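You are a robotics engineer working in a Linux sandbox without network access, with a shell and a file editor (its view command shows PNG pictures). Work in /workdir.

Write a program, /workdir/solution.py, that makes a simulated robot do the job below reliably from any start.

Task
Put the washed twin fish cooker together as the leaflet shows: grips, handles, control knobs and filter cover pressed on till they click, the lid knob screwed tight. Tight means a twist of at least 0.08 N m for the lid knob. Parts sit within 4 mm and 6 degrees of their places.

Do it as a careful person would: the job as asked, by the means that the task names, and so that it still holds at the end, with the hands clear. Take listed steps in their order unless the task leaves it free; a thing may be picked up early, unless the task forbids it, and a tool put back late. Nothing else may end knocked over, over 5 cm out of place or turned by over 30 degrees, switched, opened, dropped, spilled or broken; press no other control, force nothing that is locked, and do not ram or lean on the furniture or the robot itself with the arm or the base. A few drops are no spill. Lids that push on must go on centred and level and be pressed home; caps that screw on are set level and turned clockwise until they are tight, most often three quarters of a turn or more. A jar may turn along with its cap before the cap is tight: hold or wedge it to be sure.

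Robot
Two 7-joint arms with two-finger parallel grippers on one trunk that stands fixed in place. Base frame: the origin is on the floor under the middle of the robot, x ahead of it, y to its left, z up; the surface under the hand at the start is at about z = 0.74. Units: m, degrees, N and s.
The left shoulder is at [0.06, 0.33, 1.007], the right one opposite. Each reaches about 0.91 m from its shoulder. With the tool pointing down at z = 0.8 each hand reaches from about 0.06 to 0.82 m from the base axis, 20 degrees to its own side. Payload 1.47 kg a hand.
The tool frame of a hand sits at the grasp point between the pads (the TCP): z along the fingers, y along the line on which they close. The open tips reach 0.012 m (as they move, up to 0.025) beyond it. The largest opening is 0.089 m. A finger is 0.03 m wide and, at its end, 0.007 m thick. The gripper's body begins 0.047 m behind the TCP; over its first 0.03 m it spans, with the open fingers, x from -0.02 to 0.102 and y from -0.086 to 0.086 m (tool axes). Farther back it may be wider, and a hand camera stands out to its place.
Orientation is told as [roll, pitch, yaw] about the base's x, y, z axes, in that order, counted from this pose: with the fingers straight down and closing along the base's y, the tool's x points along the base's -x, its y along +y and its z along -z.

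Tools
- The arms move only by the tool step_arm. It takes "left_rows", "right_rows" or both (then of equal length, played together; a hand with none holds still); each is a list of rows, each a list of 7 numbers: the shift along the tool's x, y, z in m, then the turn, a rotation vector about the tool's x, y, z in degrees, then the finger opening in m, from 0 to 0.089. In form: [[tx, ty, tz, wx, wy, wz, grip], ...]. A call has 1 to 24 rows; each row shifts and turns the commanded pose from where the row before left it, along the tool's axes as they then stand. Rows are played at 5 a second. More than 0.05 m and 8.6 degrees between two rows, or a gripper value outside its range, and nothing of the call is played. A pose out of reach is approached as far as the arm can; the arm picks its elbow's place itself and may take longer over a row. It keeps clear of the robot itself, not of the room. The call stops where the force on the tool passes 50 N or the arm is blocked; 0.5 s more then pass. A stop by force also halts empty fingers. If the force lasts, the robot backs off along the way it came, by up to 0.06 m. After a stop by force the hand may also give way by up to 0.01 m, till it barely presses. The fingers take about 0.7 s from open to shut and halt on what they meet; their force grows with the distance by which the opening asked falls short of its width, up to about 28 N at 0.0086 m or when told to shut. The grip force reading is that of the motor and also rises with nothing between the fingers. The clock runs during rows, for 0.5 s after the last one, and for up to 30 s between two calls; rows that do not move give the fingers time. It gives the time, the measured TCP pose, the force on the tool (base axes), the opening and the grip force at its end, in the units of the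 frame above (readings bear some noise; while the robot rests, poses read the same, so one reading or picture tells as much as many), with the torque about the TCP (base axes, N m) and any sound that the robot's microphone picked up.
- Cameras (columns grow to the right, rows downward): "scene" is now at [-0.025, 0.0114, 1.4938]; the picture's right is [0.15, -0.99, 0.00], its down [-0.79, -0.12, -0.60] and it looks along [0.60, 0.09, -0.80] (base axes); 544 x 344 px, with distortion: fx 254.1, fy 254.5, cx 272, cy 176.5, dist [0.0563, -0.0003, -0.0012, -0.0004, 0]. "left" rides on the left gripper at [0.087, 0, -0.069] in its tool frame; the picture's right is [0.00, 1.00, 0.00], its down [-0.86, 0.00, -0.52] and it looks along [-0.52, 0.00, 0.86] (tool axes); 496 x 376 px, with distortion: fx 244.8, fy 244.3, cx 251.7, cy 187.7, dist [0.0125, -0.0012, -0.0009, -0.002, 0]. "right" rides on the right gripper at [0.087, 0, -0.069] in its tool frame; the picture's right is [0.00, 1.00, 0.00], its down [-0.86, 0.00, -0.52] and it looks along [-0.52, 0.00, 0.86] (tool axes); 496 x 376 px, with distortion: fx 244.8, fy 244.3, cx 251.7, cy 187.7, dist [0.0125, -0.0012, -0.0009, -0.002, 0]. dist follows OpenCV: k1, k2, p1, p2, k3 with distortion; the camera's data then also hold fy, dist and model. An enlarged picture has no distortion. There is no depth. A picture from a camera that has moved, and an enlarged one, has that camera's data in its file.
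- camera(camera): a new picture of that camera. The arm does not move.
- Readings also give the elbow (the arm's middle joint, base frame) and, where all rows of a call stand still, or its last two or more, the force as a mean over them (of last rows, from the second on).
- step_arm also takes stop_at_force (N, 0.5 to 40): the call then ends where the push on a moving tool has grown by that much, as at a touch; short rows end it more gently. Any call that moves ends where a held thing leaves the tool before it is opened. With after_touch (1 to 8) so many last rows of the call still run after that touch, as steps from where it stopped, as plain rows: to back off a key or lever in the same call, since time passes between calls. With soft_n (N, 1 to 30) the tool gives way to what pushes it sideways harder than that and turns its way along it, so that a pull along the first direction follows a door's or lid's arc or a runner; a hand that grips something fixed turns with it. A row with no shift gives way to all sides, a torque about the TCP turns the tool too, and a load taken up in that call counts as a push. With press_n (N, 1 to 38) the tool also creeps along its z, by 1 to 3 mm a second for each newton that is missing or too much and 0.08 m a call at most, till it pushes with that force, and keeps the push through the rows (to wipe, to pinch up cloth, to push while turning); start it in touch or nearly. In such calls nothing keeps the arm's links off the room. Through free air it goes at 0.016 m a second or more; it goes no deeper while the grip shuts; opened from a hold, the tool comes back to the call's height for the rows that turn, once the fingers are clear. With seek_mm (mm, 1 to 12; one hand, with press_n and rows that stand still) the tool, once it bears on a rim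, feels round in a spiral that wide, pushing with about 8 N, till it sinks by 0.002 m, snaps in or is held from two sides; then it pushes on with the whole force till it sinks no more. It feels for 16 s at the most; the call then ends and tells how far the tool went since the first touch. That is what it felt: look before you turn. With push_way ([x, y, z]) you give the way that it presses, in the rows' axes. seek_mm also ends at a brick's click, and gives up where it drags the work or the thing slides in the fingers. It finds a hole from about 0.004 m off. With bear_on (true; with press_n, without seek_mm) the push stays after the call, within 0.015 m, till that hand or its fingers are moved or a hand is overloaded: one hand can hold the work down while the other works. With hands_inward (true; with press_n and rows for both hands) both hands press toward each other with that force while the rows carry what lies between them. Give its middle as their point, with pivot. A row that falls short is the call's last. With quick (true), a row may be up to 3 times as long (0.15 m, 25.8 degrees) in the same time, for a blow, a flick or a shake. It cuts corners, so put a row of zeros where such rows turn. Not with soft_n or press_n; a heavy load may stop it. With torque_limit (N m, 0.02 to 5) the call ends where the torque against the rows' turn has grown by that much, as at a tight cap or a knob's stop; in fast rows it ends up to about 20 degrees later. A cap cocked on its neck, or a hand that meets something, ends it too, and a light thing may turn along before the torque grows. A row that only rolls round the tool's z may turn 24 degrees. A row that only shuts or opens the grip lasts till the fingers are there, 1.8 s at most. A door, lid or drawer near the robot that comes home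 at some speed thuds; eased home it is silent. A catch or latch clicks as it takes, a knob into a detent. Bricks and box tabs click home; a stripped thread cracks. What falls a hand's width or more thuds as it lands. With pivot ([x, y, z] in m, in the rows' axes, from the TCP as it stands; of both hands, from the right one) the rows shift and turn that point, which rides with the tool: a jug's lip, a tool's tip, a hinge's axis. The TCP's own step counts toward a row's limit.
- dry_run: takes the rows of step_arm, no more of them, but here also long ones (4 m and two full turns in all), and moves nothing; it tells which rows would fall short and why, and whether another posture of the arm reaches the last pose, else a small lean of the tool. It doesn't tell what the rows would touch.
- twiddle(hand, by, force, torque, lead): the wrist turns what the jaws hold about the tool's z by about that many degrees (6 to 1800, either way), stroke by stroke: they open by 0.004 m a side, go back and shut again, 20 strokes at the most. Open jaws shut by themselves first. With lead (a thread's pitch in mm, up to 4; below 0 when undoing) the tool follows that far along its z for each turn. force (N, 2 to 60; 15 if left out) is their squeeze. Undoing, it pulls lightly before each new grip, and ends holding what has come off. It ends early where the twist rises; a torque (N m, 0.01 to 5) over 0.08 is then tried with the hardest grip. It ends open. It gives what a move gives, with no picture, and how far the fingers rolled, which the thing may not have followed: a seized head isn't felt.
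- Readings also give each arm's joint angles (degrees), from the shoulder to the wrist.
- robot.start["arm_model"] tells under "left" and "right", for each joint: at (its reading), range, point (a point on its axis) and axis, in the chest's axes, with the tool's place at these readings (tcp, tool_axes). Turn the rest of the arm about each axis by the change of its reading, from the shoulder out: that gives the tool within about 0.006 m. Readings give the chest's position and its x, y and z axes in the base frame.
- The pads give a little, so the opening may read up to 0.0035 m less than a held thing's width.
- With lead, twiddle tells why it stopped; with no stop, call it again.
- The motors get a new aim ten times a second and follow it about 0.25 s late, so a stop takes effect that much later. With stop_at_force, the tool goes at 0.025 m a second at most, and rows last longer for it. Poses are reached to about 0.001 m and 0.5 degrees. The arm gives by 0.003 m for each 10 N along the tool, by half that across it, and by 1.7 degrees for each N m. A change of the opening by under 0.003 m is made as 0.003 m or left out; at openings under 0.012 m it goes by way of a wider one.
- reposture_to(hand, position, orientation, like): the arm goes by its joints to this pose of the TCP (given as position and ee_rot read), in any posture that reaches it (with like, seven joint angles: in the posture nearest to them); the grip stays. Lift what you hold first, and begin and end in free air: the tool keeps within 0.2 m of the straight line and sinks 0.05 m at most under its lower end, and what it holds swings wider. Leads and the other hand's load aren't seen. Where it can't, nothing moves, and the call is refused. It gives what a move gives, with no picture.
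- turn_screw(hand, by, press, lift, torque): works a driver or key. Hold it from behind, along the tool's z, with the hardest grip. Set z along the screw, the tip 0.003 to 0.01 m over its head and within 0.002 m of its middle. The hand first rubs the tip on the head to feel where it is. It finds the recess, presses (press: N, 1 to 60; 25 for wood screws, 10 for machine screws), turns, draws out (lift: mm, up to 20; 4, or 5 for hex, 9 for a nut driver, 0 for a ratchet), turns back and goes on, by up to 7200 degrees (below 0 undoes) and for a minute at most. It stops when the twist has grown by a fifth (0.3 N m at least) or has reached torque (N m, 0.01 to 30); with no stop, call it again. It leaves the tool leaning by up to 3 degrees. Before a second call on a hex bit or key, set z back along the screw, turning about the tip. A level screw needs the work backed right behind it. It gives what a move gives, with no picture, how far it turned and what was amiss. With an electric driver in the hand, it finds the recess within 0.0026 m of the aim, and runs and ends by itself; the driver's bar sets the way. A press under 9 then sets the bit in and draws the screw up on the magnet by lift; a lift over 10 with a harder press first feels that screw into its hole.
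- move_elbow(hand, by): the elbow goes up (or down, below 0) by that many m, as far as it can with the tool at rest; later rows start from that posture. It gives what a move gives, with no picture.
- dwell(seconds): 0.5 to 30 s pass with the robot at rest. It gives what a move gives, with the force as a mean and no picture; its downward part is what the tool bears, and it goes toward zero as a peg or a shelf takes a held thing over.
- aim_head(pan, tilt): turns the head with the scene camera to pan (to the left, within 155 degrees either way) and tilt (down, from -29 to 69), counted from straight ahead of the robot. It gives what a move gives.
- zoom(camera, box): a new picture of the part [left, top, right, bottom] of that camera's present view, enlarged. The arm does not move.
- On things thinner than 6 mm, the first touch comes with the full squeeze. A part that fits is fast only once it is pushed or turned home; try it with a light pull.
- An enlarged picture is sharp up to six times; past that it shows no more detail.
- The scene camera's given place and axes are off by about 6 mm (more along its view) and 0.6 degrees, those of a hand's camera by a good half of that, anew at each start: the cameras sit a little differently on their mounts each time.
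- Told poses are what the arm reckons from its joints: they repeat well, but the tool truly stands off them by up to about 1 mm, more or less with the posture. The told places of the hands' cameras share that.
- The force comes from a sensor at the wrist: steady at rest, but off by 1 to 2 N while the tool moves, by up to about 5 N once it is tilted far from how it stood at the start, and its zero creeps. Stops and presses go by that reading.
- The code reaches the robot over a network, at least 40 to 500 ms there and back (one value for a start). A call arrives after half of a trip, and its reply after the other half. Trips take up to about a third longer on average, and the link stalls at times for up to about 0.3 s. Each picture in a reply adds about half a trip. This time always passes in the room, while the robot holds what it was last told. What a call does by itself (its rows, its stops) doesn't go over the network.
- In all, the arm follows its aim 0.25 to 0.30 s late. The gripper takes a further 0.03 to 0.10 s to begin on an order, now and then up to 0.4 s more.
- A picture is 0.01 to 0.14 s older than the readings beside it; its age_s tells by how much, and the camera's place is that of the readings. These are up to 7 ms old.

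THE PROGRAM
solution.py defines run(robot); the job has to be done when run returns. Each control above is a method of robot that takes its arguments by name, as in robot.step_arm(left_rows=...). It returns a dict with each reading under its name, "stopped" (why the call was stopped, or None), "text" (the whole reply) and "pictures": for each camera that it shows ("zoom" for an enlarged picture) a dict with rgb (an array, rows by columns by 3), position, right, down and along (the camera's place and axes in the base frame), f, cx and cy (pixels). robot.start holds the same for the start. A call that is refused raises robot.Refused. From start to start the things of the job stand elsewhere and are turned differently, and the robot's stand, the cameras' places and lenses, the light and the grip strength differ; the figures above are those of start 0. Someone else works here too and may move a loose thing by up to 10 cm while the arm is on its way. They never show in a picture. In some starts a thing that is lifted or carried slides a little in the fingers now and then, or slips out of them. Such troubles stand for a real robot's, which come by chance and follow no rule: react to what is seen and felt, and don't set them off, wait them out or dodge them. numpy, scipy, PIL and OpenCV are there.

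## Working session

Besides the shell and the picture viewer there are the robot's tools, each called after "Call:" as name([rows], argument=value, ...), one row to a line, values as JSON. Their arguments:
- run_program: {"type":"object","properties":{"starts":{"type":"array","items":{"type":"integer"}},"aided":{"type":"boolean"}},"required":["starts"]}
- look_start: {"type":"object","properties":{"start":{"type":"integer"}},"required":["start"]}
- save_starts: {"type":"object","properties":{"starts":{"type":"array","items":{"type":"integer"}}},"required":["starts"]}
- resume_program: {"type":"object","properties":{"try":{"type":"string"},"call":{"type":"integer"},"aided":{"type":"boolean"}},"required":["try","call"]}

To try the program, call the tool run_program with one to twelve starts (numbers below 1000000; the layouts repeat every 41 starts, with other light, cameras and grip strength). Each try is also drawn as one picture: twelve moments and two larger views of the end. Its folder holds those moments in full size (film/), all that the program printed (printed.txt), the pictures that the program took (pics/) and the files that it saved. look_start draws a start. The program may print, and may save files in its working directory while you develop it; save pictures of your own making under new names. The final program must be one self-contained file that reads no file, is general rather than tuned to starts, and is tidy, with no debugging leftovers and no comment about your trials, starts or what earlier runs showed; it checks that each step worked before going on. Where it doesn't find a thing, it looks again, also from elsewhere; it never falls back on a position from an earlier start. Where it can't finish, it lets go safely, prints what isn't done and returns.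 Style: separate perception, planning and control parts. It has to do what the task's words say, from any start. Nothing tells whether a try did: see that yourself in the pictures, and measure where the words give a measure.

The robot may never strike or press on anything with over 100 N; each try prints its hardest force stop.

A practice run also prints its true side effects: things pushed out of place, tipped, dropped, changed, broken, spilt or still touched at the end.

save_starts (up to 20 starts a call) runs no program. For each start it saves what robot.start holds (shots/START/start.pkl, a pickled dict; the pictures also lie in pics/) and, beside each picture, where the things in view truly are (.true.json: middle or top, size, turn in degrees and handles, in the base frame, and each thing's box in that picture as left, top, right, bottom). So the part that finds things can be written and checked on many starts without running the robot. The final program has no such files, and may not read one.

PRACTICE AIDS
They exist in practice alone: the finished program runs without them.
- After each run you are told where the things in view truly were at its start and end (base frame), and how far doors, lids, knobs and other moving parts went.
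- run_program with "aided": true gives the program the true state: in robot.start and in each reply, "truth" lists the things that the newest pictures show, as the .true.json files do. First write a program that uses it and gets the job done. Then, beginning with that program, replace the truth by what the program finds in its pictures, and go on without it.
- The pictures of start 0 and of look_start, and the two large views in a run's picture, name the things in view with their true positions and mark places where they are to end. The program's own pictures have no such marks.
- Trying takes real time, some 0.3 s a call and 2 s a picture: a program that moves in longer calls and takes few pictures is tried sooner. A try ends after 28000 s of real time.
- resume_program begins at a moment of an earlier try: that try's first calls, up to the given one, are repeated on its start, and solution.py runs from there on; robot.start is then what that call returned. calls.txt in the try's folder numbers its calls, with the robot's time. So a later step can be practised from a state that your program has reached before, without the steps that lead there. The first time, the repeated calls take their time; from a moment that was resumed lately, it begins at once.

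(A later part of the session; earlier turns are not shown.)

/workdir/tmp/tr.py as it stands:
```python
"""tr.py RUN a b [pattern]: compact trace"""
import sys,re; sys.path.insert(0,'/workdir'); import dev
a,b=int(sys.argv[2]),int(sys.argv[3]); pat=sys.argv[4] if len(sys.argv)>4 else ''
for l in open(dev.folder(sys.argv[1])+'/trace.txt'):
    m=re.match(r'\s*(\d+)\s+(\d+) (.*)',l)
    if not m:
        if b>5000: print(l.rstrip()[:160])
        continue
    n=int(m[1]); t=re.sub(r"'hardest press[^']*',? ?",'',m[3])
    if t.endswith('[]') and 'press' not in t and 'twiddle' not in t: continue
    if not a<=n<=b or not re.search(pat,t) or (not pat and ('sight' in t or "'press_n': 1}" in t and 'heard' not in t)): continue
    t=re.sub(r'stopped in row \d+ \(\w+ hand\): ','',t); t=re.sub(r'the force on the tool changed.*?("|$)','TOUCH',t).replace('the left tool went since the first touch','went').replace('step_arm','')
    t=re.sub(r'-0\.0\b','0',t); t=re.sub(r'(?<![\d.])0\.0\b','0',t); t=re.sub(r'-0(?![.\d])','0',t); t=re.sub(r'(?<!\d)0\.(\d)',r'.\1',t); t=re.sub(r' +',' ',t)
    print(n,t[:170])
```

```bash
cd /workdir && cat src/e_search.py
```

```text
class Chart:
    """Views laid onto level planes over a patch of the room and averaged, for matching outlines seen from above."""

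    def __init__(self, views, low, high, cell):
        self.views, self.low, self.cell = views, np.array(low, float), cell
        self.shape = tuple(fft.next_fast_len(int(n)) for n in (np.array(high) - low) / cell)
        self.features = [self._features(view) for view in views]
        self.spectra = {}

    def _features(self, view):
        """For each pixel the doubled heading of its edge and its colour classes, times its weight, and the weight."""
        cell = self.cell * view.f / (view.eye[2] - MAT_TOP)
        image = cv2.GaussianBlur(view.smooth, (0, 0), max(0.3 * cell - 0.5, 0.1))
        slopes = np.stack([cv2.Sobel(image, -1, *order) for order in ((1, 0), (0, 1))], -1) / 8
        energy = (slopes ** 2).sum(-1)
        level = unit(view.gradient(np.indices(view.size).T[:, :, None], slopes)[..., :2]) @ (1, 1j)
        edges = (level ** 2 * energy).mean(2) / (energy.mean(2) + max(0.7, 4 * np.median(energy)))
        weight = np.zeros(view.size[::-1], np.float32)
        weight[3:-3, 3:-3] = 1
        for boxes, place in view.blockers:
            for pixels, depths in zip(*view.project(apply(place, corners(boxes)))):
                if depths.min() > 0.01:
                    cv2.fillConvexPoly(weight, cv2.convexHull(pixels.astype(np.int32)), 0)
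        rays = unit(np.dstack([np.indices(view.size).T - view.centre, np.full_like(weight, view.f)]))
        weight = cv2.erode(weight, np.ones((7, 7))) * np.maximum(-rays @ view.pose[2, :3], 0) ** 3
        layers = np.dstack([2.5 * edges.real, 2.5 * edges.imag, colour_classes(view.rgb, view.white), np.ones_like(weight)])
        return cv2.GaussianBlur((layers * weight[..., None]).astype(np.float32), (0, 0), 0.8 * cell)

    def level(self, z):
        """The mean features on the plane at that height: edges first, then the colour classes."""
        total = 0
        for view, features in zip(self.views, self.features):
            to_room = np.array([[0, self.cell, self.low[0]], [self.cell, 0, self.low[1]], [0, 0, z]])
            to_room[:, 2] -= view.eye
            warp = view.pinhole @ view.pose[:3, :3].T @ to_room
            total = total + cv2.warpPerspective(features, warp, self.shape[::-1], flags=cv2.INTER_LINEAR | cv2.WARP_INVERSE_MAP)
        mean = total[..., :-1] / (total[..., -1:] + 0.1)
        return [mean[..., 0] + 1j * mean[..., 1], *mean[..., 2:].transpose(2, 0, 1)]

    def matches(self, kind, rest, floor):
        """Matches (score, pose) for a kind of thing that lies in a given way at a given height, the best first."""
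        points, weights, layers = template(kind.shape, rest)
        heights = MAT_TOP + np.round((points[:, 2] + floor - MAT_TOP) / (8 * MM)) * 8 * MM
        radius = np.linalg.norm(points[:, :2], axis=1).max()
        span = kind.yaws or (0, kind.period if abs(rest[2, 2]) > 0.99 else 360)
        yaws = np.arange(*span, min(np.degrees(1.7 * self.cell / radius), 12))
        best, best_yaw = np.full(self.shape, -np.inf), np.zeros(self.shape)
        for yaw in yaws:
            spin = np.exp(1j * np.radians(yaw))
            cells = points[:, :2] @ (1, 1j) * spin / self.cell
            cells = np.round([cells.real, cells.imag]).astype(int) % np.array(self.shape)[:, None]
            spectrum = 0
            for z, layer in set(zip(heights, layers)):
                chosen = (heights == z) & (layers == layer)
                stamp = np.zeros(self.shape, np.complex64)
                np.add.at(stamp, tuple(cells[:, chosen]), weights[chosen] * (1 if layer else spin ** 2))
                if (z, layer) not in self.spectra:
                    self.spectra[z, layer] = fft.fft2(self.level(z)[layer])
                spectrum = spectrum + self.spectra[z, layer] * fft.fft2(stamp).conj()
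            score = fft.ifft2(spectrum).real
            best_yaw[score > best], best = yaw, np.maximum(best, score)
        peaks = np.argwhere(best == cv2.dilate(best, np.ones((7, 7))))
        peaks = peaks[np.argsort(-best[tuple(peaks.T)])[:60]]
        return [(best[tuple(peak)], flat(*(self.low + peak * self.cell), floor, best_yaw[tuple(peak)]) @ rest) for peak in peaks]


def resting(kind, roll, pitch=0):
    """The pose of a thing that lies turned about its x and y axes, with its lowest point at height 0."""
    rotation = tumbled(roll, pitch)
    return pose(-UP * (corners(kind.shape.boxes) @ rotation[2]).min(), rotation)


def template(shape, rest):
    """The edge points and spots that show from above, their weights and their layers in a chart."""
    points, weights = [], []
    for eye in itertools.product((-0.08, 0.08), (-0.08, 0.08), (0.6,)):
        rows, local = showing_edges(shape, apply(inverse(rest), eye))[:2]
        points.append(apply(rest, local))
        weights.append(-((rows[:, 3:6] @ rest[:2, :3].T @ (1, 1j)) ** 2))
    points, weights = np.vstack(points), np.concatenate(weights)
    bands = np.round(points[:, 2] / 0.015).astype(int)
    keep = np.bincount(bands - bands.min(), np.abs(weights))[bands - bands.min()] > 0.015 * np.abs(weights).sum()
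    points, weights = points[keep], weights[keep] / np.abs(weights[keep]).sum()
    spots = np.full(len(shape.spots), 0.5 / max(len(shape.spots), 1))
    return (np.vstack([points, apply(rest, shape.spots)]), np.r_[weights, spots],
            np.r_[np.zeros(len(points), int), 1 + shape.colours])


def best_views(thing, views, count):
    """The views that show the thing largest, one for each place of a camera."""
    def size(view):
        return view.shows(thing.corners).mean() * view.f / np.linalg.norm(thing.middle - view.eye)
    chosen = []
    for view in sorted(views, key=size, reverse=True):
        if len(chosen) < count and size(view) > 0 and all(np.linalg.norm(view.eye - v.eye) > 0.01 for v in chosen):
            chosen.append(view)
    return chosen


def in_sight(thing, views):
    """1 if a thing lies within the views, less if too much of it is outside for a match to mean much."""
    return ramp(np.any([view.shows(thing.corners) for view in views], 0).mean(), 0.3, 0.8)


def turn_to_pointer(knob, views, things):
    """Turns a knob's pose to the bar on its top, which is less red than either knob."""
    def redness(view, x, y):
        points = apply(knob.pose, np.dstack([x, y, np.full_like(x, 17.4)]) * MM)
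        shown = view.shows(points.reshape(-1, 3), [thing for thing in things if thing is not knob])
        return view.sample(view.smooth[..., 0], view.project(points)[0]), shown.reshape(x.shape)

    angles, radii = np.meshgrid(np.radians(np.arange(0, 360, 2)), np.linspace(4.5, 11.5, 15))
    total = np.zeros(angles.shape[1])
    for view in views:
        red, shown = redness(view, radii * np.sin(angles), -radii * np.cos(angles))
        total += np.median((np.minimum(np.roll(red, 11, 1), np.roll(red, -11, 1)) - red).clip(0) * shown, 0)
    total = sum(np.roll(total, steps) for steps in range(-3, 4))
    knob.pose = knob.pose @ flat(0, 0, 0, np.degrees(angles[0, total.argmax()]))

    across, along = np.meshgrid(np.linspace(-3.2, 3.2, 33), radii[:, 0])
    for _ in range(3):
        slopes, weights = [0.0], [1e-9]
        for view in views:
            red, shown = redness(view, across, -along)
            lack = np.minimum(red[:, :4].max(1), red[:, -4:].max(1))[:, None] - red
            depths = lack.max(1, keepdims=True).clip(1)
            bar, trust = ramp(lack / depths, 0.2, 0.5), shown.all(1) * ramp(depths[:, 0] / np.median(depths), 0.3, 0.7)
            if trust.sum() > 6:
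                slopes.append(np.polyfit(along[:, 0], (bar * across).sum(1) / (bar.sum(1) + 1e-9), 1, w=trust)[0])
                weights.append(trust.sum() ** 3 * min(view.f * MM / np.linalg.norm(view.eye - knob.middle), 5) ** 2)
        knob.pose = knob.pose @ flat(0, 0, 0, np.degrees(np.arctan(np.average(slopes, weights=weights))))


def mark_evidence(mark, views, things):
    """Above 0 if the views show the mark, below 0 if they should and don't, 0 if none of them faces it."""
    fit({mark: doubt(0.7, 0.7, 1, 2)}, views, things, (2, 1.5, 1))
    total = 0.0
    for view in views:
        edges = Edges(mark, view, things)
        if len(edges.local) > 3:
            facing = ramp(edges.faces @ unit(apply(inverse(mark.pose), view.eye)), 0.15, 0.6)
            total += facing @ (edges.measure(MM)[3] - 0.3) / len(mark.kind.shape.rows)
    return total


class Scene:
    """What is known about the room: the parts, and the fixtures that are to be left alone."""

    SHOWS, LIKELY, SURE = 0.22, 0.3, 0.45

    def __init__(self):
        self.parts, self.fixtures = [], []

    def all(self, kind):
        return [thing for thing in self.parts + self.fixtures if thing.kind is kind]

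    @contextlib.contextmanager
    def without(self, things):
        """Leaves the things and what they bear out of account for a while."""
        everything = self.parts
        self.parts = [part for part in everything if not part.borne_by(things)]
        try:
            yield
        finally:
            self.parts = everything

    def space(self, without=None):
        return Space([(thing.boxes, thing.pose) for thing in self.parts + self.fixtures if not thing.borne_by([without])])

    def firm_space(self, without=None):
        """The things that a falling one can't push aside."""
        firm = self.fixtures + [part for part in self.parts if part.stack[0].kind is HOUSING]
        return Space([(thing.boxes, thing.pose) for thing in firm if not thing.borne_by([without])])

    def sinkage(self, thing, place):
        """How far a thing would sink from that place till it bears on something, up to 10 mm."""
        room = self.space(thing).clearance([raised(place, -drop * MM) for drop in range(11)], thing.boxes, 0.01)
        return min(np.cumprod(room[1:] > min(room[0], 0) - 0.2 * MM).sum() * MM, max(thing.lowest(place) - TABLE_TOP, 0))

    def stability(self, thing, place):
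        """1 if a thing can lie in that place, 0 if it floats or is sunk.

        It is less than 1 if it leans with nothing to prop it, or would have had to push something aside.
        """
        level = thing.grounded(thing.kind.at_rest(place), thing.lowest(place))
        room, room_if_level = self.space(thing).clearance([place, level], thing.boxes, 0.01)
        if room < -9 * MM:
            return 0.8 * (self.firm_space(thing).clearance(place, thing.boxes, 0.01)[0] > -9 * MM)
        propped = gap(place, level)[1] < 2 or room_if_level < room - MM
        return (self.sinkage(thing, place) < 6.5 * MM) * (1 if propped else 0.55)

    def on_table(self, points, margin=0.0):
        table = self.all(TABLE)[0]
        return (np.abs(apply(inverse(table.pose), points)[..., :2]) < table.boxes[0, 1, :2] - margin).all(-1)

    def mat_depths(self, points):
        """How far inside the rim of a mat the points lie. Off the mats that is negative."""
        depths = [(mat.boxes[0, 1, :2] - np.abs(apply(inverse(mat.pose), points)[..., :2])).min(-1)
                  for mat in self.all(WIDE_MAT) + self.all(NARROW_MAT)]
        return np.max(depths + [np.full(points.shape[:-1], -1.0)], 0)

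    def vacant(self, thing, fallen=False):
        """Whether a thing that seems to be seen is over the table, and not where another is known to be.

        No thing lies within one of its kind, and only a fall takes a bulky one into another.
        """
        def excludes(other):
            return other.kind is thing.kind or (thing.kind in BULKY and other.kind in BULKY and not fallen)

        peers = self.all(thing.kind) if thing.kind.fixed else self.parts
        bodies = [(other.hull if excludes(other) else other.boxes, other.pose)
                  for other in peers + self.all(LEAFLET) + self.all(STAND)]
        core = np.linspace((*thing.middle[:2], thing.bottom + 2 * MM), thing.middle, 4)
        return self.on_table(thing.middle) and not (bodies and Space(bodies).distance(core).min() < 0)

    def score(self, thing, support, views):
        """How well a thing matches the views. None can reach into the table."""
        possible = thing.kind.fixed or ramp(thing.bottom, TABLE_TOP - 0.012, TABLE_TOP - 0.005)
        return possible * support * (0.3 + 0.7 * colour_match(thing, views, self.parts))

    def sight(self, kind, chart, views):
        """The best match for a kind of thing that isn't known yet, and its score."""
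        best, size = (None, 0.0), np.ptp(kind.shape.boxes[..., :2])
        for angle, floor in itertools.product(kind.rests, kind.floors):
            guesses = (Thing(kind, place) for _, place in chart.matches(kind, resting(kind, angle), floor))
            for thing in itertools.islice(filter(self.vacant, guesses), 4 if size > 0.1 else 8):
                close = best_views(thing, views, 4)
                if kind.fixed:
                    support = fit({thing: doubt(15, 0.3, 0.05, 3)}, close, self.parts, (14, 12, 9, 6, 4, 3))
                else:
                    support = fit({thing: doubt(6, 6, np.degrees(0.008 / size), 8)}, close, self.parts, (8, *WIDE[:-1]))
                score = self.score(thing, support[thing], close) * (kind.fixed or in_sight(thing, close))
                if score > best[1] and self.vacant(thing):
                    best = thing, score
        return best

    def find(self, kinds, views, low, high, cell, least):
        """Looks in the views for those things of the kinds that aren't known yet, and notes those that score enough."""
        chart = Chart([view for view in views if view.whole], low, high, cell)
        for kind in kinds:
            for _ in range(kind.count - len(self.all(kind))):
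                thing, score = self.sight(kind, chart, views)
                if score > least:
                    (self.fixtures if kind.fixed else self.parts).append(thing)
                    if kind.stand:
                        self.fixtures.append(Thing(kind.stand, thing.pose))
                        self.fixtures[-1].attach(thing)

    def trace(self, kind, chart, views):
        """Like sight, for a thing that has fallen: it may lie on any face, or lean, on whatever stands there."""
        space, best = self.space(), (None, 0.0)
        tops = space.tops(chart.low + np.indices(chart.shape).T[::3, ::3] * chart.cell, 0, TABLE_TOP + 0.2)
        levels = np.unique(np.round((tops[(tops > TABLE_TOP - MM) & (tops < TABLE_TOP + 0.2)] - TABLE_TOP) / (8 * MM)))
        groups = [[(attitude, TABLE_TOP + level * 8 * MM) for level in levels]
                  for attitude in [(angle, 0) for angle in kind.rests] + list(kind.tumbles)]
        if kind in BULKY:
            sides = circle(1, count=4)[:2 if kind.period == 180 else 4].round()
            groups += [[(tuple(angle * side), MAT_TOP) for side in sides for angle in angles] for angles in ((8, 16), (25, 35))]
        for group in groups:
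            matches = [match for attitude, floor in group for match in chart.matches(kind, resting(kind, *attitude), floor)[:20]]
            places = np.array([place for _, place in sorted(matches, key=lambda match: -match[0])])
            borne = space.clearance(places, kind.shape.boxes, 0.02) < 0.011
            sunk = (self.firm_space() if kind in BULKY else space).clearance(places, kind.shape.boxes, MM) < -7 * MM
            guesses = []
            for place in places[borne & ~sunk]:
                fresh = len(guesses) < 6 and not any(alike(place, guess.pose, 6 * MM, 20) for guess in guesses)
                if fresh and self.vacant(Thing(kind, place), True):
                    guesses.append(Thing(kind, place))
            for thing in guesses:
                close = best_views(thing, views, 4)
                score = self.measure_fallen(thing, close) * in_sight(thing, close)
                if score > best[1]:
                    best = thing, score
        return best

    def measure_fallen(self, thing, views):
        """Refines the pose of a thing that may lean any way. Returns how well it matches the views."""
        free = doubt(5, 5, 10, 8)
        share = fit({thing: free}, views, self.parts, WIDE)[thing]
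        if share > self.SHOWS / 2:
            level = thing.kind.at_rest(thing.pose)
            guesses = [(place, doubt(3, 4, 0.1, 4), WIDE, 0) for place in (level, *beside(level, 3 * MM))]
            guesses += [(place, free, WIDE, 0.1) for place in leaning(thing.pose)] + [(thing.pose, free, NARROW, 0)]
            share = fit_best(thing, guesses, views, self.parts, functools.partial(self.stability, thing))
            share = self.orient(thing, views, share)
        borne = self.stability(thing, thing.pose) > 0
        score = borne * self.score(thing, share, views) * (1 - showing_through(thing, views, self.parts))
        if score > self.SHOWS:
            thing.pose = raised(thing.pose, -self.sinkage(thing, thing.pose))
            fit({thing: doubt(2, 0.1, 0.1, 0.1)}, views, self.parts, NARROW)
        return score

    def confirm(self, thing, views):
        """Refines the place of a thing whose height and attitude are known. Returns how well it matches the views."""
        fit({thing: doubt(3, 0.5, 1, 3)}, views, self.parts, WIDE)
        return self.score(thing, self.align(thing, views), views)

    def align(self, thing, views):
        """Slides a thing past like edges to the right ones. Returns the share of its edges that is then found."""
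        sliding = doubt(3, 0.1, 0.1, 2)
        guesses = [(place, sliding, NARROW, 0.02) for place in beside(thing.pose)]
        return self.orient(thing, views, fit_best(thing, guesses + [(thing.pose, sliding, NARROW, 0)], views, self.parts))

    def tell_twins(self, thing, views):
        """Of the poses in which a fallen thing has the same outline, takes the one that fits where its mark shows."""
        places, others = thing.kind.look_alikes(thing.pose), [part for part in self.parts if part is not thing]
        if len(places) > 1:
            scores = [mark_evidence(Thing(thing.kind.mark, place), views, others) + 0.02 * place[2, 2] for place in places]
            if max(scores) > scores[0] + 0.08:
                thing.pose = places[np.argmax(scores)]
                self.measure_fallen(thing, views)

    def let_fall(self, thing):
        """Supposes a thing that is no longer held to lie on what is below it."""
        top = self.space(thing).tops(thing.middle[None], 0, thing.bottom)[0]
        thing.pose = thing.kind.at_rest(thing.pose)
        thing.pose = raised(thing.pose, min(max(top, TABLE_TOP) - thing.bottom, 0))

    def lies(self, thing):
        """The ways in which a thing may lie where it is, on a mat, off it or on its rim: (pose, doubt, handicap)."""
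        level, middle = thing.kind.at_rest(thing.pose), thing.middle
        points = apply(level, corners(thing.boxes).reshape(-1, 3))
        depths = self.mat_depths(points[points[:, 2] < points[:, 2].min() + 4 * MM])
        result = [(thing.grounded(level, MAT_TOP), doubt(4, 0.2, 0.1, 6), 0.3 * (depths.max() < -5 * MM)),
                  (thing.grounded(level, TABLE_TOP), doubt(4, 0.2, 0.1, 6), 0.3 * (depths.max() > 5 * MM))]
        if depths.max() > -5 * MM and self.mat_depths(middle) < 5 * MM:
            inward = self.mat_depths(middle + MM * np.eye(3)) - self.mat_depths(middle)
            lean = min(np.degrees(np.arctan2(MAT_TOP - TABLE_TOP, -depths.min())), 30)
            result += [(thing.grounded(place, TABLE_TOP), doubt(4, 0.7, 0.4 * lean, 6), 0.06)
                       for place in (thing.pose, about(middle, turn(np.cross(inward, UP), lean)) @ level)]
        return result

    def measure(self, thing, views, reaches=WIDE):
        """Refines the pose of a loose thing. Returns how well it matches the views."""
        if thing.bottom > MAT_TOP + 0.015:
            return self.confirm(thing, views)
        free = doubt(4, 3, np.degrees(0.005 / np.ptp(thing.boxes[..., :2])), 6)
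        fit({thing: free}, views, self.parts, reaches)
        guesses = [(place, its_doubt, reaches, handicap) for place, its_doubt, handicap in self.lies(thing)]
        guesses.append((thing.pose, free, NARROW, 0.35))
        fit_best(thing, guesses, views, self.parts, lambda place: max(self.stability(thing, place), 0.5))
        return self.score(thing, self.align(thing, views), views)

    def orient(self, thing, views, share):
        """Turns a knob that shows its pointer the right way round. Returns the share of its edges that is then found."""
        if thing.kind.pointer and thing.pose[2, 2] > 0.5:
            turn_to_pointer(thing, views, self.parts)
            return fit({thing: doubt(1, 0.2, 0.1, 0.1)}, views, self.parts, NARROW)[thing]
        return share

    def calibrate(self, views):
        """Fits the cameras of the views, which are known to see their fingers right, along with the parts."""
        for reaches in (WIDE, NARROW):
            doubts = {view.camera: doubt_at_pads(view.camera.pose, np.eye(4), WIDEST, (0.4, 0.4, 0.4), (0.4, 0.4, 0.4))
                      for view in views}
            for part in self.parts:
                self.measure(part, best_views(part, views, 4), reaches)
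                if alike(part.pose, part.kind.at_rest(part.pose), MM, 0.5):
                    doubts[part] = doubt(4, 0.3, 0.1, 3)
            fit(doubts, views, self.parts, reaches)

    def find_table(self, views):
        """Lays the table along the far and the right border of the wood, if enough of that shows. Walls stand there."""
        chart, size = Chart(views, (0, -1), (1.4, 1.4), 6 * MM), np.ptp(TABLE.shape.boxes[0], axis=0)
        wood = chart.level(TABLE_TOP)[1 + WOOD] > 0.35
        xs, ys = (chart.low[i] + chart.cell * np.flatnonzero(wood.sum(1 - i) > 12) for i in (0, 1))
        if len(xs) * chart.cell < 0.85 * size[0] or len(ys) * chart.cell < 0.7 * size[1]:
            return False
        table = Thing(TABLE, flat(xs.max() - size[0] / 2, ys.min() + size[1] / 2, TABLE_TOP - size[2]))
        self.fixtures += [table, Thing(WALL, table.pose), Thing(UNSEEN, table.pose)]
        for fixture in self.fixtures[-2:]:
            fixture.attach(table)
        fit({table: doubt(10, 0.3, 0.05, 1)}, views, [], (14, 12, 9, 6, 4, 3))
        return True

    def survey_table(self, views):
        """Measures the table, and with it the walls, from near by."""
        table = self.all(TABLE)[0]
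        places = [table.pose, *beside(table.pose, 0.01), *beside(table.pose, 0.025, 8)]
        fit_best(table, [(place, doubt(25, 0.3, 0.05, 2), (20, 14, 10, 7, 5, 4, 3), 0) for place in places], views, self.parts)

    def refind(self, thing, views, radius, fallen=False):
        """Measures a thing, and looks around it in case that it has been moved. Returns how well it matches."""
        measure, search = (self.measure_fallen, self.trace) if fallen else (self.measure, self.sight)
        score = measure(thing, best_views(thing, views, 4) if fallen else views)
        riders = [part for part in self.parts if part.borne_by([thing])]
        size = np.ptp(thing.boxes[..., :2])
        chart = Chart([view for view in views if view.whole], thing.middle[:2] - radius - size,
                      thing.middle[:2] + radius + size, 3 * MM if size + radius > 0.2 else 2 * MM)
        with self.without([thing]):
            rival, rival_score = search(merged(thing, riders) if len(riders) > 1 else thing.kind, chart, views)
        if rival_score >= self.LIKELY:
            before = thing.pose
            twin = max(thing.kind.look_alikes(rival.pose), key=lambda place: place[:3, 2] @ before[:3, 2])
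            unlike = max(ramp(gap(twin, before)[0], 0.01, 0.03), fallen * ramp(abs(tilt_of(twin) - tilt_of(before)), 15, 45))
            if rival_score >= score + 0.1 * unlike:
                thing.pose = thing.kind.turned_like(twin, before)
                rival_score = rival_score if fallen else measure(thing, views)
                thing.pose, score = (thing.pose, rival_score) if rival_score >= score else (before, score)
        if fallen:
            self.tell_twins(thing, best_views(thing, views, 4))
        return score

    def gauge(self, thing, views, pushed=True):
        """Refines the pose of the cooker or of a part in it, which may have been pushed. Tells whether it shows."""
        before, height = thing.pose, (thing.base.pose @ thing.seat)[2, 3] if thing.base else TABLE_TOP
        place, play = flat(*before[:2, 3], height, yaw_of(before)), (0.1, 0.03)
        guesses = [(place, doubt(1, *play, 0.4), NARROW, 0)]
        if pushed:
            guesses += [(guess, doubt(4, *play, 2), WIDE, 0.08 if guess is place else 0.15) for guess in (place, *beside(place))]
        shows = bool(views) and fit_best(thing, guesses, views, self.parts) > self.SHOWS
        if not shows:
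            thing.pose = before
        elif thing.kind.pointer:
            turn_to_pointer(thing, views, self.parts)
        return shows

    def scan(self, thing, views):
        """Tries a gauged part all along its y, for one of which too little shows to draw a fit to it from afar."""
        guesses = [(thing.pose @ pose((0, y * MM, 0)), doubt(1.5, 0.1, 0.03, 0.4), NARROW, 0.05 * bool(y)) for y in range(-14, 15, 2)]
        fit_best(thing, guesses, views, self.parts)

    def sits(self, thing, views, drop):
        """Whether a gauged part shows in its seat, and isn't caught on the way that it had to drop."""
        guesses = [(thing.pose, doubt(1, 0.1, 0.1, 0.4), NARROW, 0)]
        if drop:
            caught = [raised(thing.pose, drop), *leaning(raised(thing.pose, drop / 2), np.degrees(drop / 0.05))]
            guesses += [(place, doubt(3, 1, 3, 4), WIDE, 0.25) for place in caught]
        shows = fit_best(thing, guesses, views, self.parts) > self.SHOWS
        return shows and alike(thing.offset, thing.seat, 8 * MM, 8) and (thing.offset - thing.seat)[2, 3] < 3 * MM

    def gauge_load(self, hand, views):
        """Checks whether what a hand holds has slid or tipped between the pads. Returns its share found."""
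        load, gripped = hand.load, hand.pose @ hand.gripped
        pads = apply(hand.pose, (0, 0, tip_reach(hand.width) - 0.008))

        def credit(place):
            slide = apply(place @ inverse(gripped), pads) - pads
            return (np.linalg.norm(slide[:2]) < 2.5 * MM) * np.interp(slide[2] / MM, (1, 1.5, 4, 4.5), (1, 0.8, 0.8, 0))

        firm = doubt_at_pads(load.pose, hand.pose, hand.width, (0.1, 0.1, 0.1), (0.1, 0.1, 0.1))
        loose = doubt_at_pads(load.pose, hand.pose, hand.width, (1, 0.5, 2), (1, 4, 1))
        hinge = hand.pose[:3, 0 if load.kind is POT else 1]
        places = [raised(gripped, slide * MM) for slide in (3, 0, -4, -8)]
        places += [about(pads, turn(hinge, angle)) @ gripped for angle in (-5, 5)]
        guesses = [(gripped, firm, NARROW, 0), (load.pose, firm, NARROW, 0.1)] + [(place, loose, WIDE, 0.2) for place in places]
        share = fit_best(load, guesses, views, self.parts, credit)
        if load.kind.pointer and load.pose[2, 2] > 0.5:
            turn_to_pointer(load, views[-1:], self.parts)
        return share
```

```bash
cd /workdir && python tmp/tr.py 044_start209 500 1146 "plan|HUNT|SETBACK|gauge housing|STOP|stopped" | cut -c1-220 | head -120
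```

```text
517  > (528.6 112.9 902.9) F [.5, -.3, 1.1] w 24.1 ["TOUCH]
529  gauge housing .60 (0 .2 0)[0 0 0]ERR(0 0 0)y0t0/0
547  gauge housing .59 (-.1 -.1 0)[0 0 0]ERR(0 0 0)y0t0/0
555  plan left stage hold (0 20 34)y-90t170 tilt 10 open 88/66 to (400 -150 748)y0t0 43.5s
569  > (399.9 -130.2 782.2) F [.6, -.4, -3.1] w 66.0 ["TOUCH]
572  plan left FINAL hold (0 22 32)y-90t180 tilt 0 open 88/66 to (501 220 861)y-15t0 .3s
586  > (506.8 241.2 949.2) F [-.1, -.3, -2.2] w 66.0 ["TOUCH]
586 SETBACK the lid met something on its way in
593  > (400.4 -126.8 780.1) F [.3, .2, -2.0] w 66.0 ["TOUCH]
601  gauge housing .53 (.1 .4 0)[0 0 .1]ERR(0 1 1)y0t0/0
612  HUNT .16 lid .68 (400 -150 748)y0t0 ERR(-1 -1 0)y0t0/0 103s
626  HUNT .03 lid .69 (400 -150 749)y0t0 ERR(-1 -1 0)y0t0/0 42s
626  plan left FINAL hold (0 22 32)y-90t180 tilt 0 open 88/66 to (502 220 861)y-15t0 .6s
640  > (507.8 241.3 949.4) F [.1, 0, -3.2] w 66.0 ["TOUCH]
640 SETBACK the lid met something on its way in
646  > (401.0 -127.9 780.1) F [.2, .2, -2.6] w 66.0 ["TOUCH]
655  gauge housing .54 (-.1 .3 0)[0 0 0]ERR(0 1 1)y0t0/0
666  HUNT .16 lid .68 (401 -150 749)y0t0 ERR(0 0 1)y0t0/0 60s
680  HUNT .03 lid .70 (401 -150 749)y0t0 ERR(0 0 0)y0t0/0 38s
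680  plan left FINAL hold (0 22 32)y-90t180 tilt 0 open 88/66 to (502 220 861)y-15t0 .3s
689  > (416.7 -59.3 898.2) F [-.2, .1, 0] w 0 ['the held thing left the tool; the commanded pose is now the measured one']
689 SETBACK the left hand was the held thing left the tool; the commanded pose is now the measured one
696  gauge housing .52 (.1 0 0)[0 0 -.1]ERR(0 1 1)y0t0/0
706  HUNT .16 lid .69 (411 -106 748)y-1t0 ERR(0 0 0)y1t0/0 72s
720  HUNT .03 lid .72 (411 -106 749)y-1t0 ERR(0 0 0)y1t0/0 49s
720  plan left FINAL hold (0 22 32)y-90t180 tilt 0 open 88/66 to (502 220 861)y-15t0 .6s
736  > (508.6 240.5 923.6) F [.2, -1.3, -.9] w 66.0 ["TOUCH]
736 SETBACK the lid met something on its way in
742  > (412.3 -82.9 779.9) F [.3, -.3, -1.3] w 66.0 ["TOUCH]
750  gauge housing .10 (0 0 0)[0 0 0]ERR(-14 -59 1)y-15t0/0
812  HUNT .16 lid .68 (412 -107 749)y-1t0 ERR(0 0 0)y0t0/0 63s
826  HUNT .03 lid .72 (412 -107 749)y-1t0 ERR(0 0 0)y0t0/0 38s
826  plan left FINAL hold (0 22 32)y-90t180 tilt 0 open 88/66 to (522 277 861)y0t0 .4s
842  > (522.9 299.4 896.5) F [.1, .4, -2.5] w 66.0 ["TOUCH]
850  gauge housing .57 (.5 .4 0)[0 0 0]ERR(0 2 1)y0t0/0
870  gauge housing .57 (-.2 -.2 0)[0 0 -.1]ERR(0 2 1)y0t0/0
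887  gauge housing .58 (-.2 .2 0)[0 0 0]ERR(0 2 1)y0t0/0
902  gauge housing .57 (.2 -.1 0)[0 0 0]ERR(0 2 1)y0t0/0
902  plan right stage hold (0 0 25)y90t180 tilt 0 open 79/57 to (500 -50 748)y0t0 .9s
918  > (500.6 -49.9 773.6) F [.5, .5, .9] w 56.8 ["TOUCH]
920  plan left FINAL hold (0 0 28)y0t180 tilt 0 open 63/41 to (521 300 889)y0t0 .4s
939  > (520.6 299.9 914.7) F [.1, .1, .8] w 40.9 ["TOUCH]
949  gauge housing .55 (-.1 -.2 0)[0 0 -.1]ERR(0 1 1)y0t0/0
949  plan right stage hold (0 0 25)y90t180 tilt 0 open 79/57 to (475 -75 748)y0t0 .7s
966  > (475.4 -73.9 772.9) F [.4, .5, .6] w 57.1 ["TOUCH]
969  plan left FINAL hold (0 0 25)y-90t180 tilt 0 open 79/57 to (521 300 889)y0t0 .4s
986  > (521.4 299.1 912.3) F [-.1, 0, .8] w 57.1 ["TOUCH]
996  gauge housing .53 (.1 .1 0)[0 0 .1]ERR(0 1 0)y0t0/0
996  plan right stage hold (0 0 38)y30t180 tilt 0 open 56/34 to (450 -100 748)y0t0 1.6s
1013 SETBACK nothing bears the lid knob
1017 SETBACK the lid knob has slipped
1018  > (705.6 -373.2 770.6) F [.7, .7, .7] w 24.4 ["TOUCH]
1028  gauge housing .56 (.1 .1 0)[0 0 0]ERR(0 2 1)y0t0/0
1047  HUNT .16 lid knob .66 (686 -445 768)y2t180 5s
1065  HUNT .03 lid knob .58 (687 -445 769)y-2t179 3s
1065  plan right pass hold (0 -4 -13)y-90t10 tilt 10 open 40/18 to (480 0 1077)y180t92 .9s
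1102  > (475.6 -.3 786.7) F [-.2, -.1, .3] w 33.7 ["TOUCH]
1104  plan left FINAL hold (0 0 38)y-90t180 tilt 0 open 56/34 to (521 236 872)y0t0 .5s
1123  > (521.5 235.7 921.3) F [-.9, 0, .7] w 33.7 ["TOUCH]
1133  > (521.8 235.5 921.8) F [-.9, .3, .2] w 33.7 ["TOUCH]
1137  > (522.7 236.2 921.9) F [0, .5, .7] w 33.7 ["TOUCH]
1142  > (520.4 235.5 914.1) F [.2, .3, 1.0] w 33.7 ["TOUCH]
1146  > twiddle {'by': 720} (520.6 235.2 910.2) F [-.6, .3, .2] w 49.2 ['fingers rolled: 676.0', 'strokes: 6', 'stopped: the twist at the wrist rose to the torque asked for']
```

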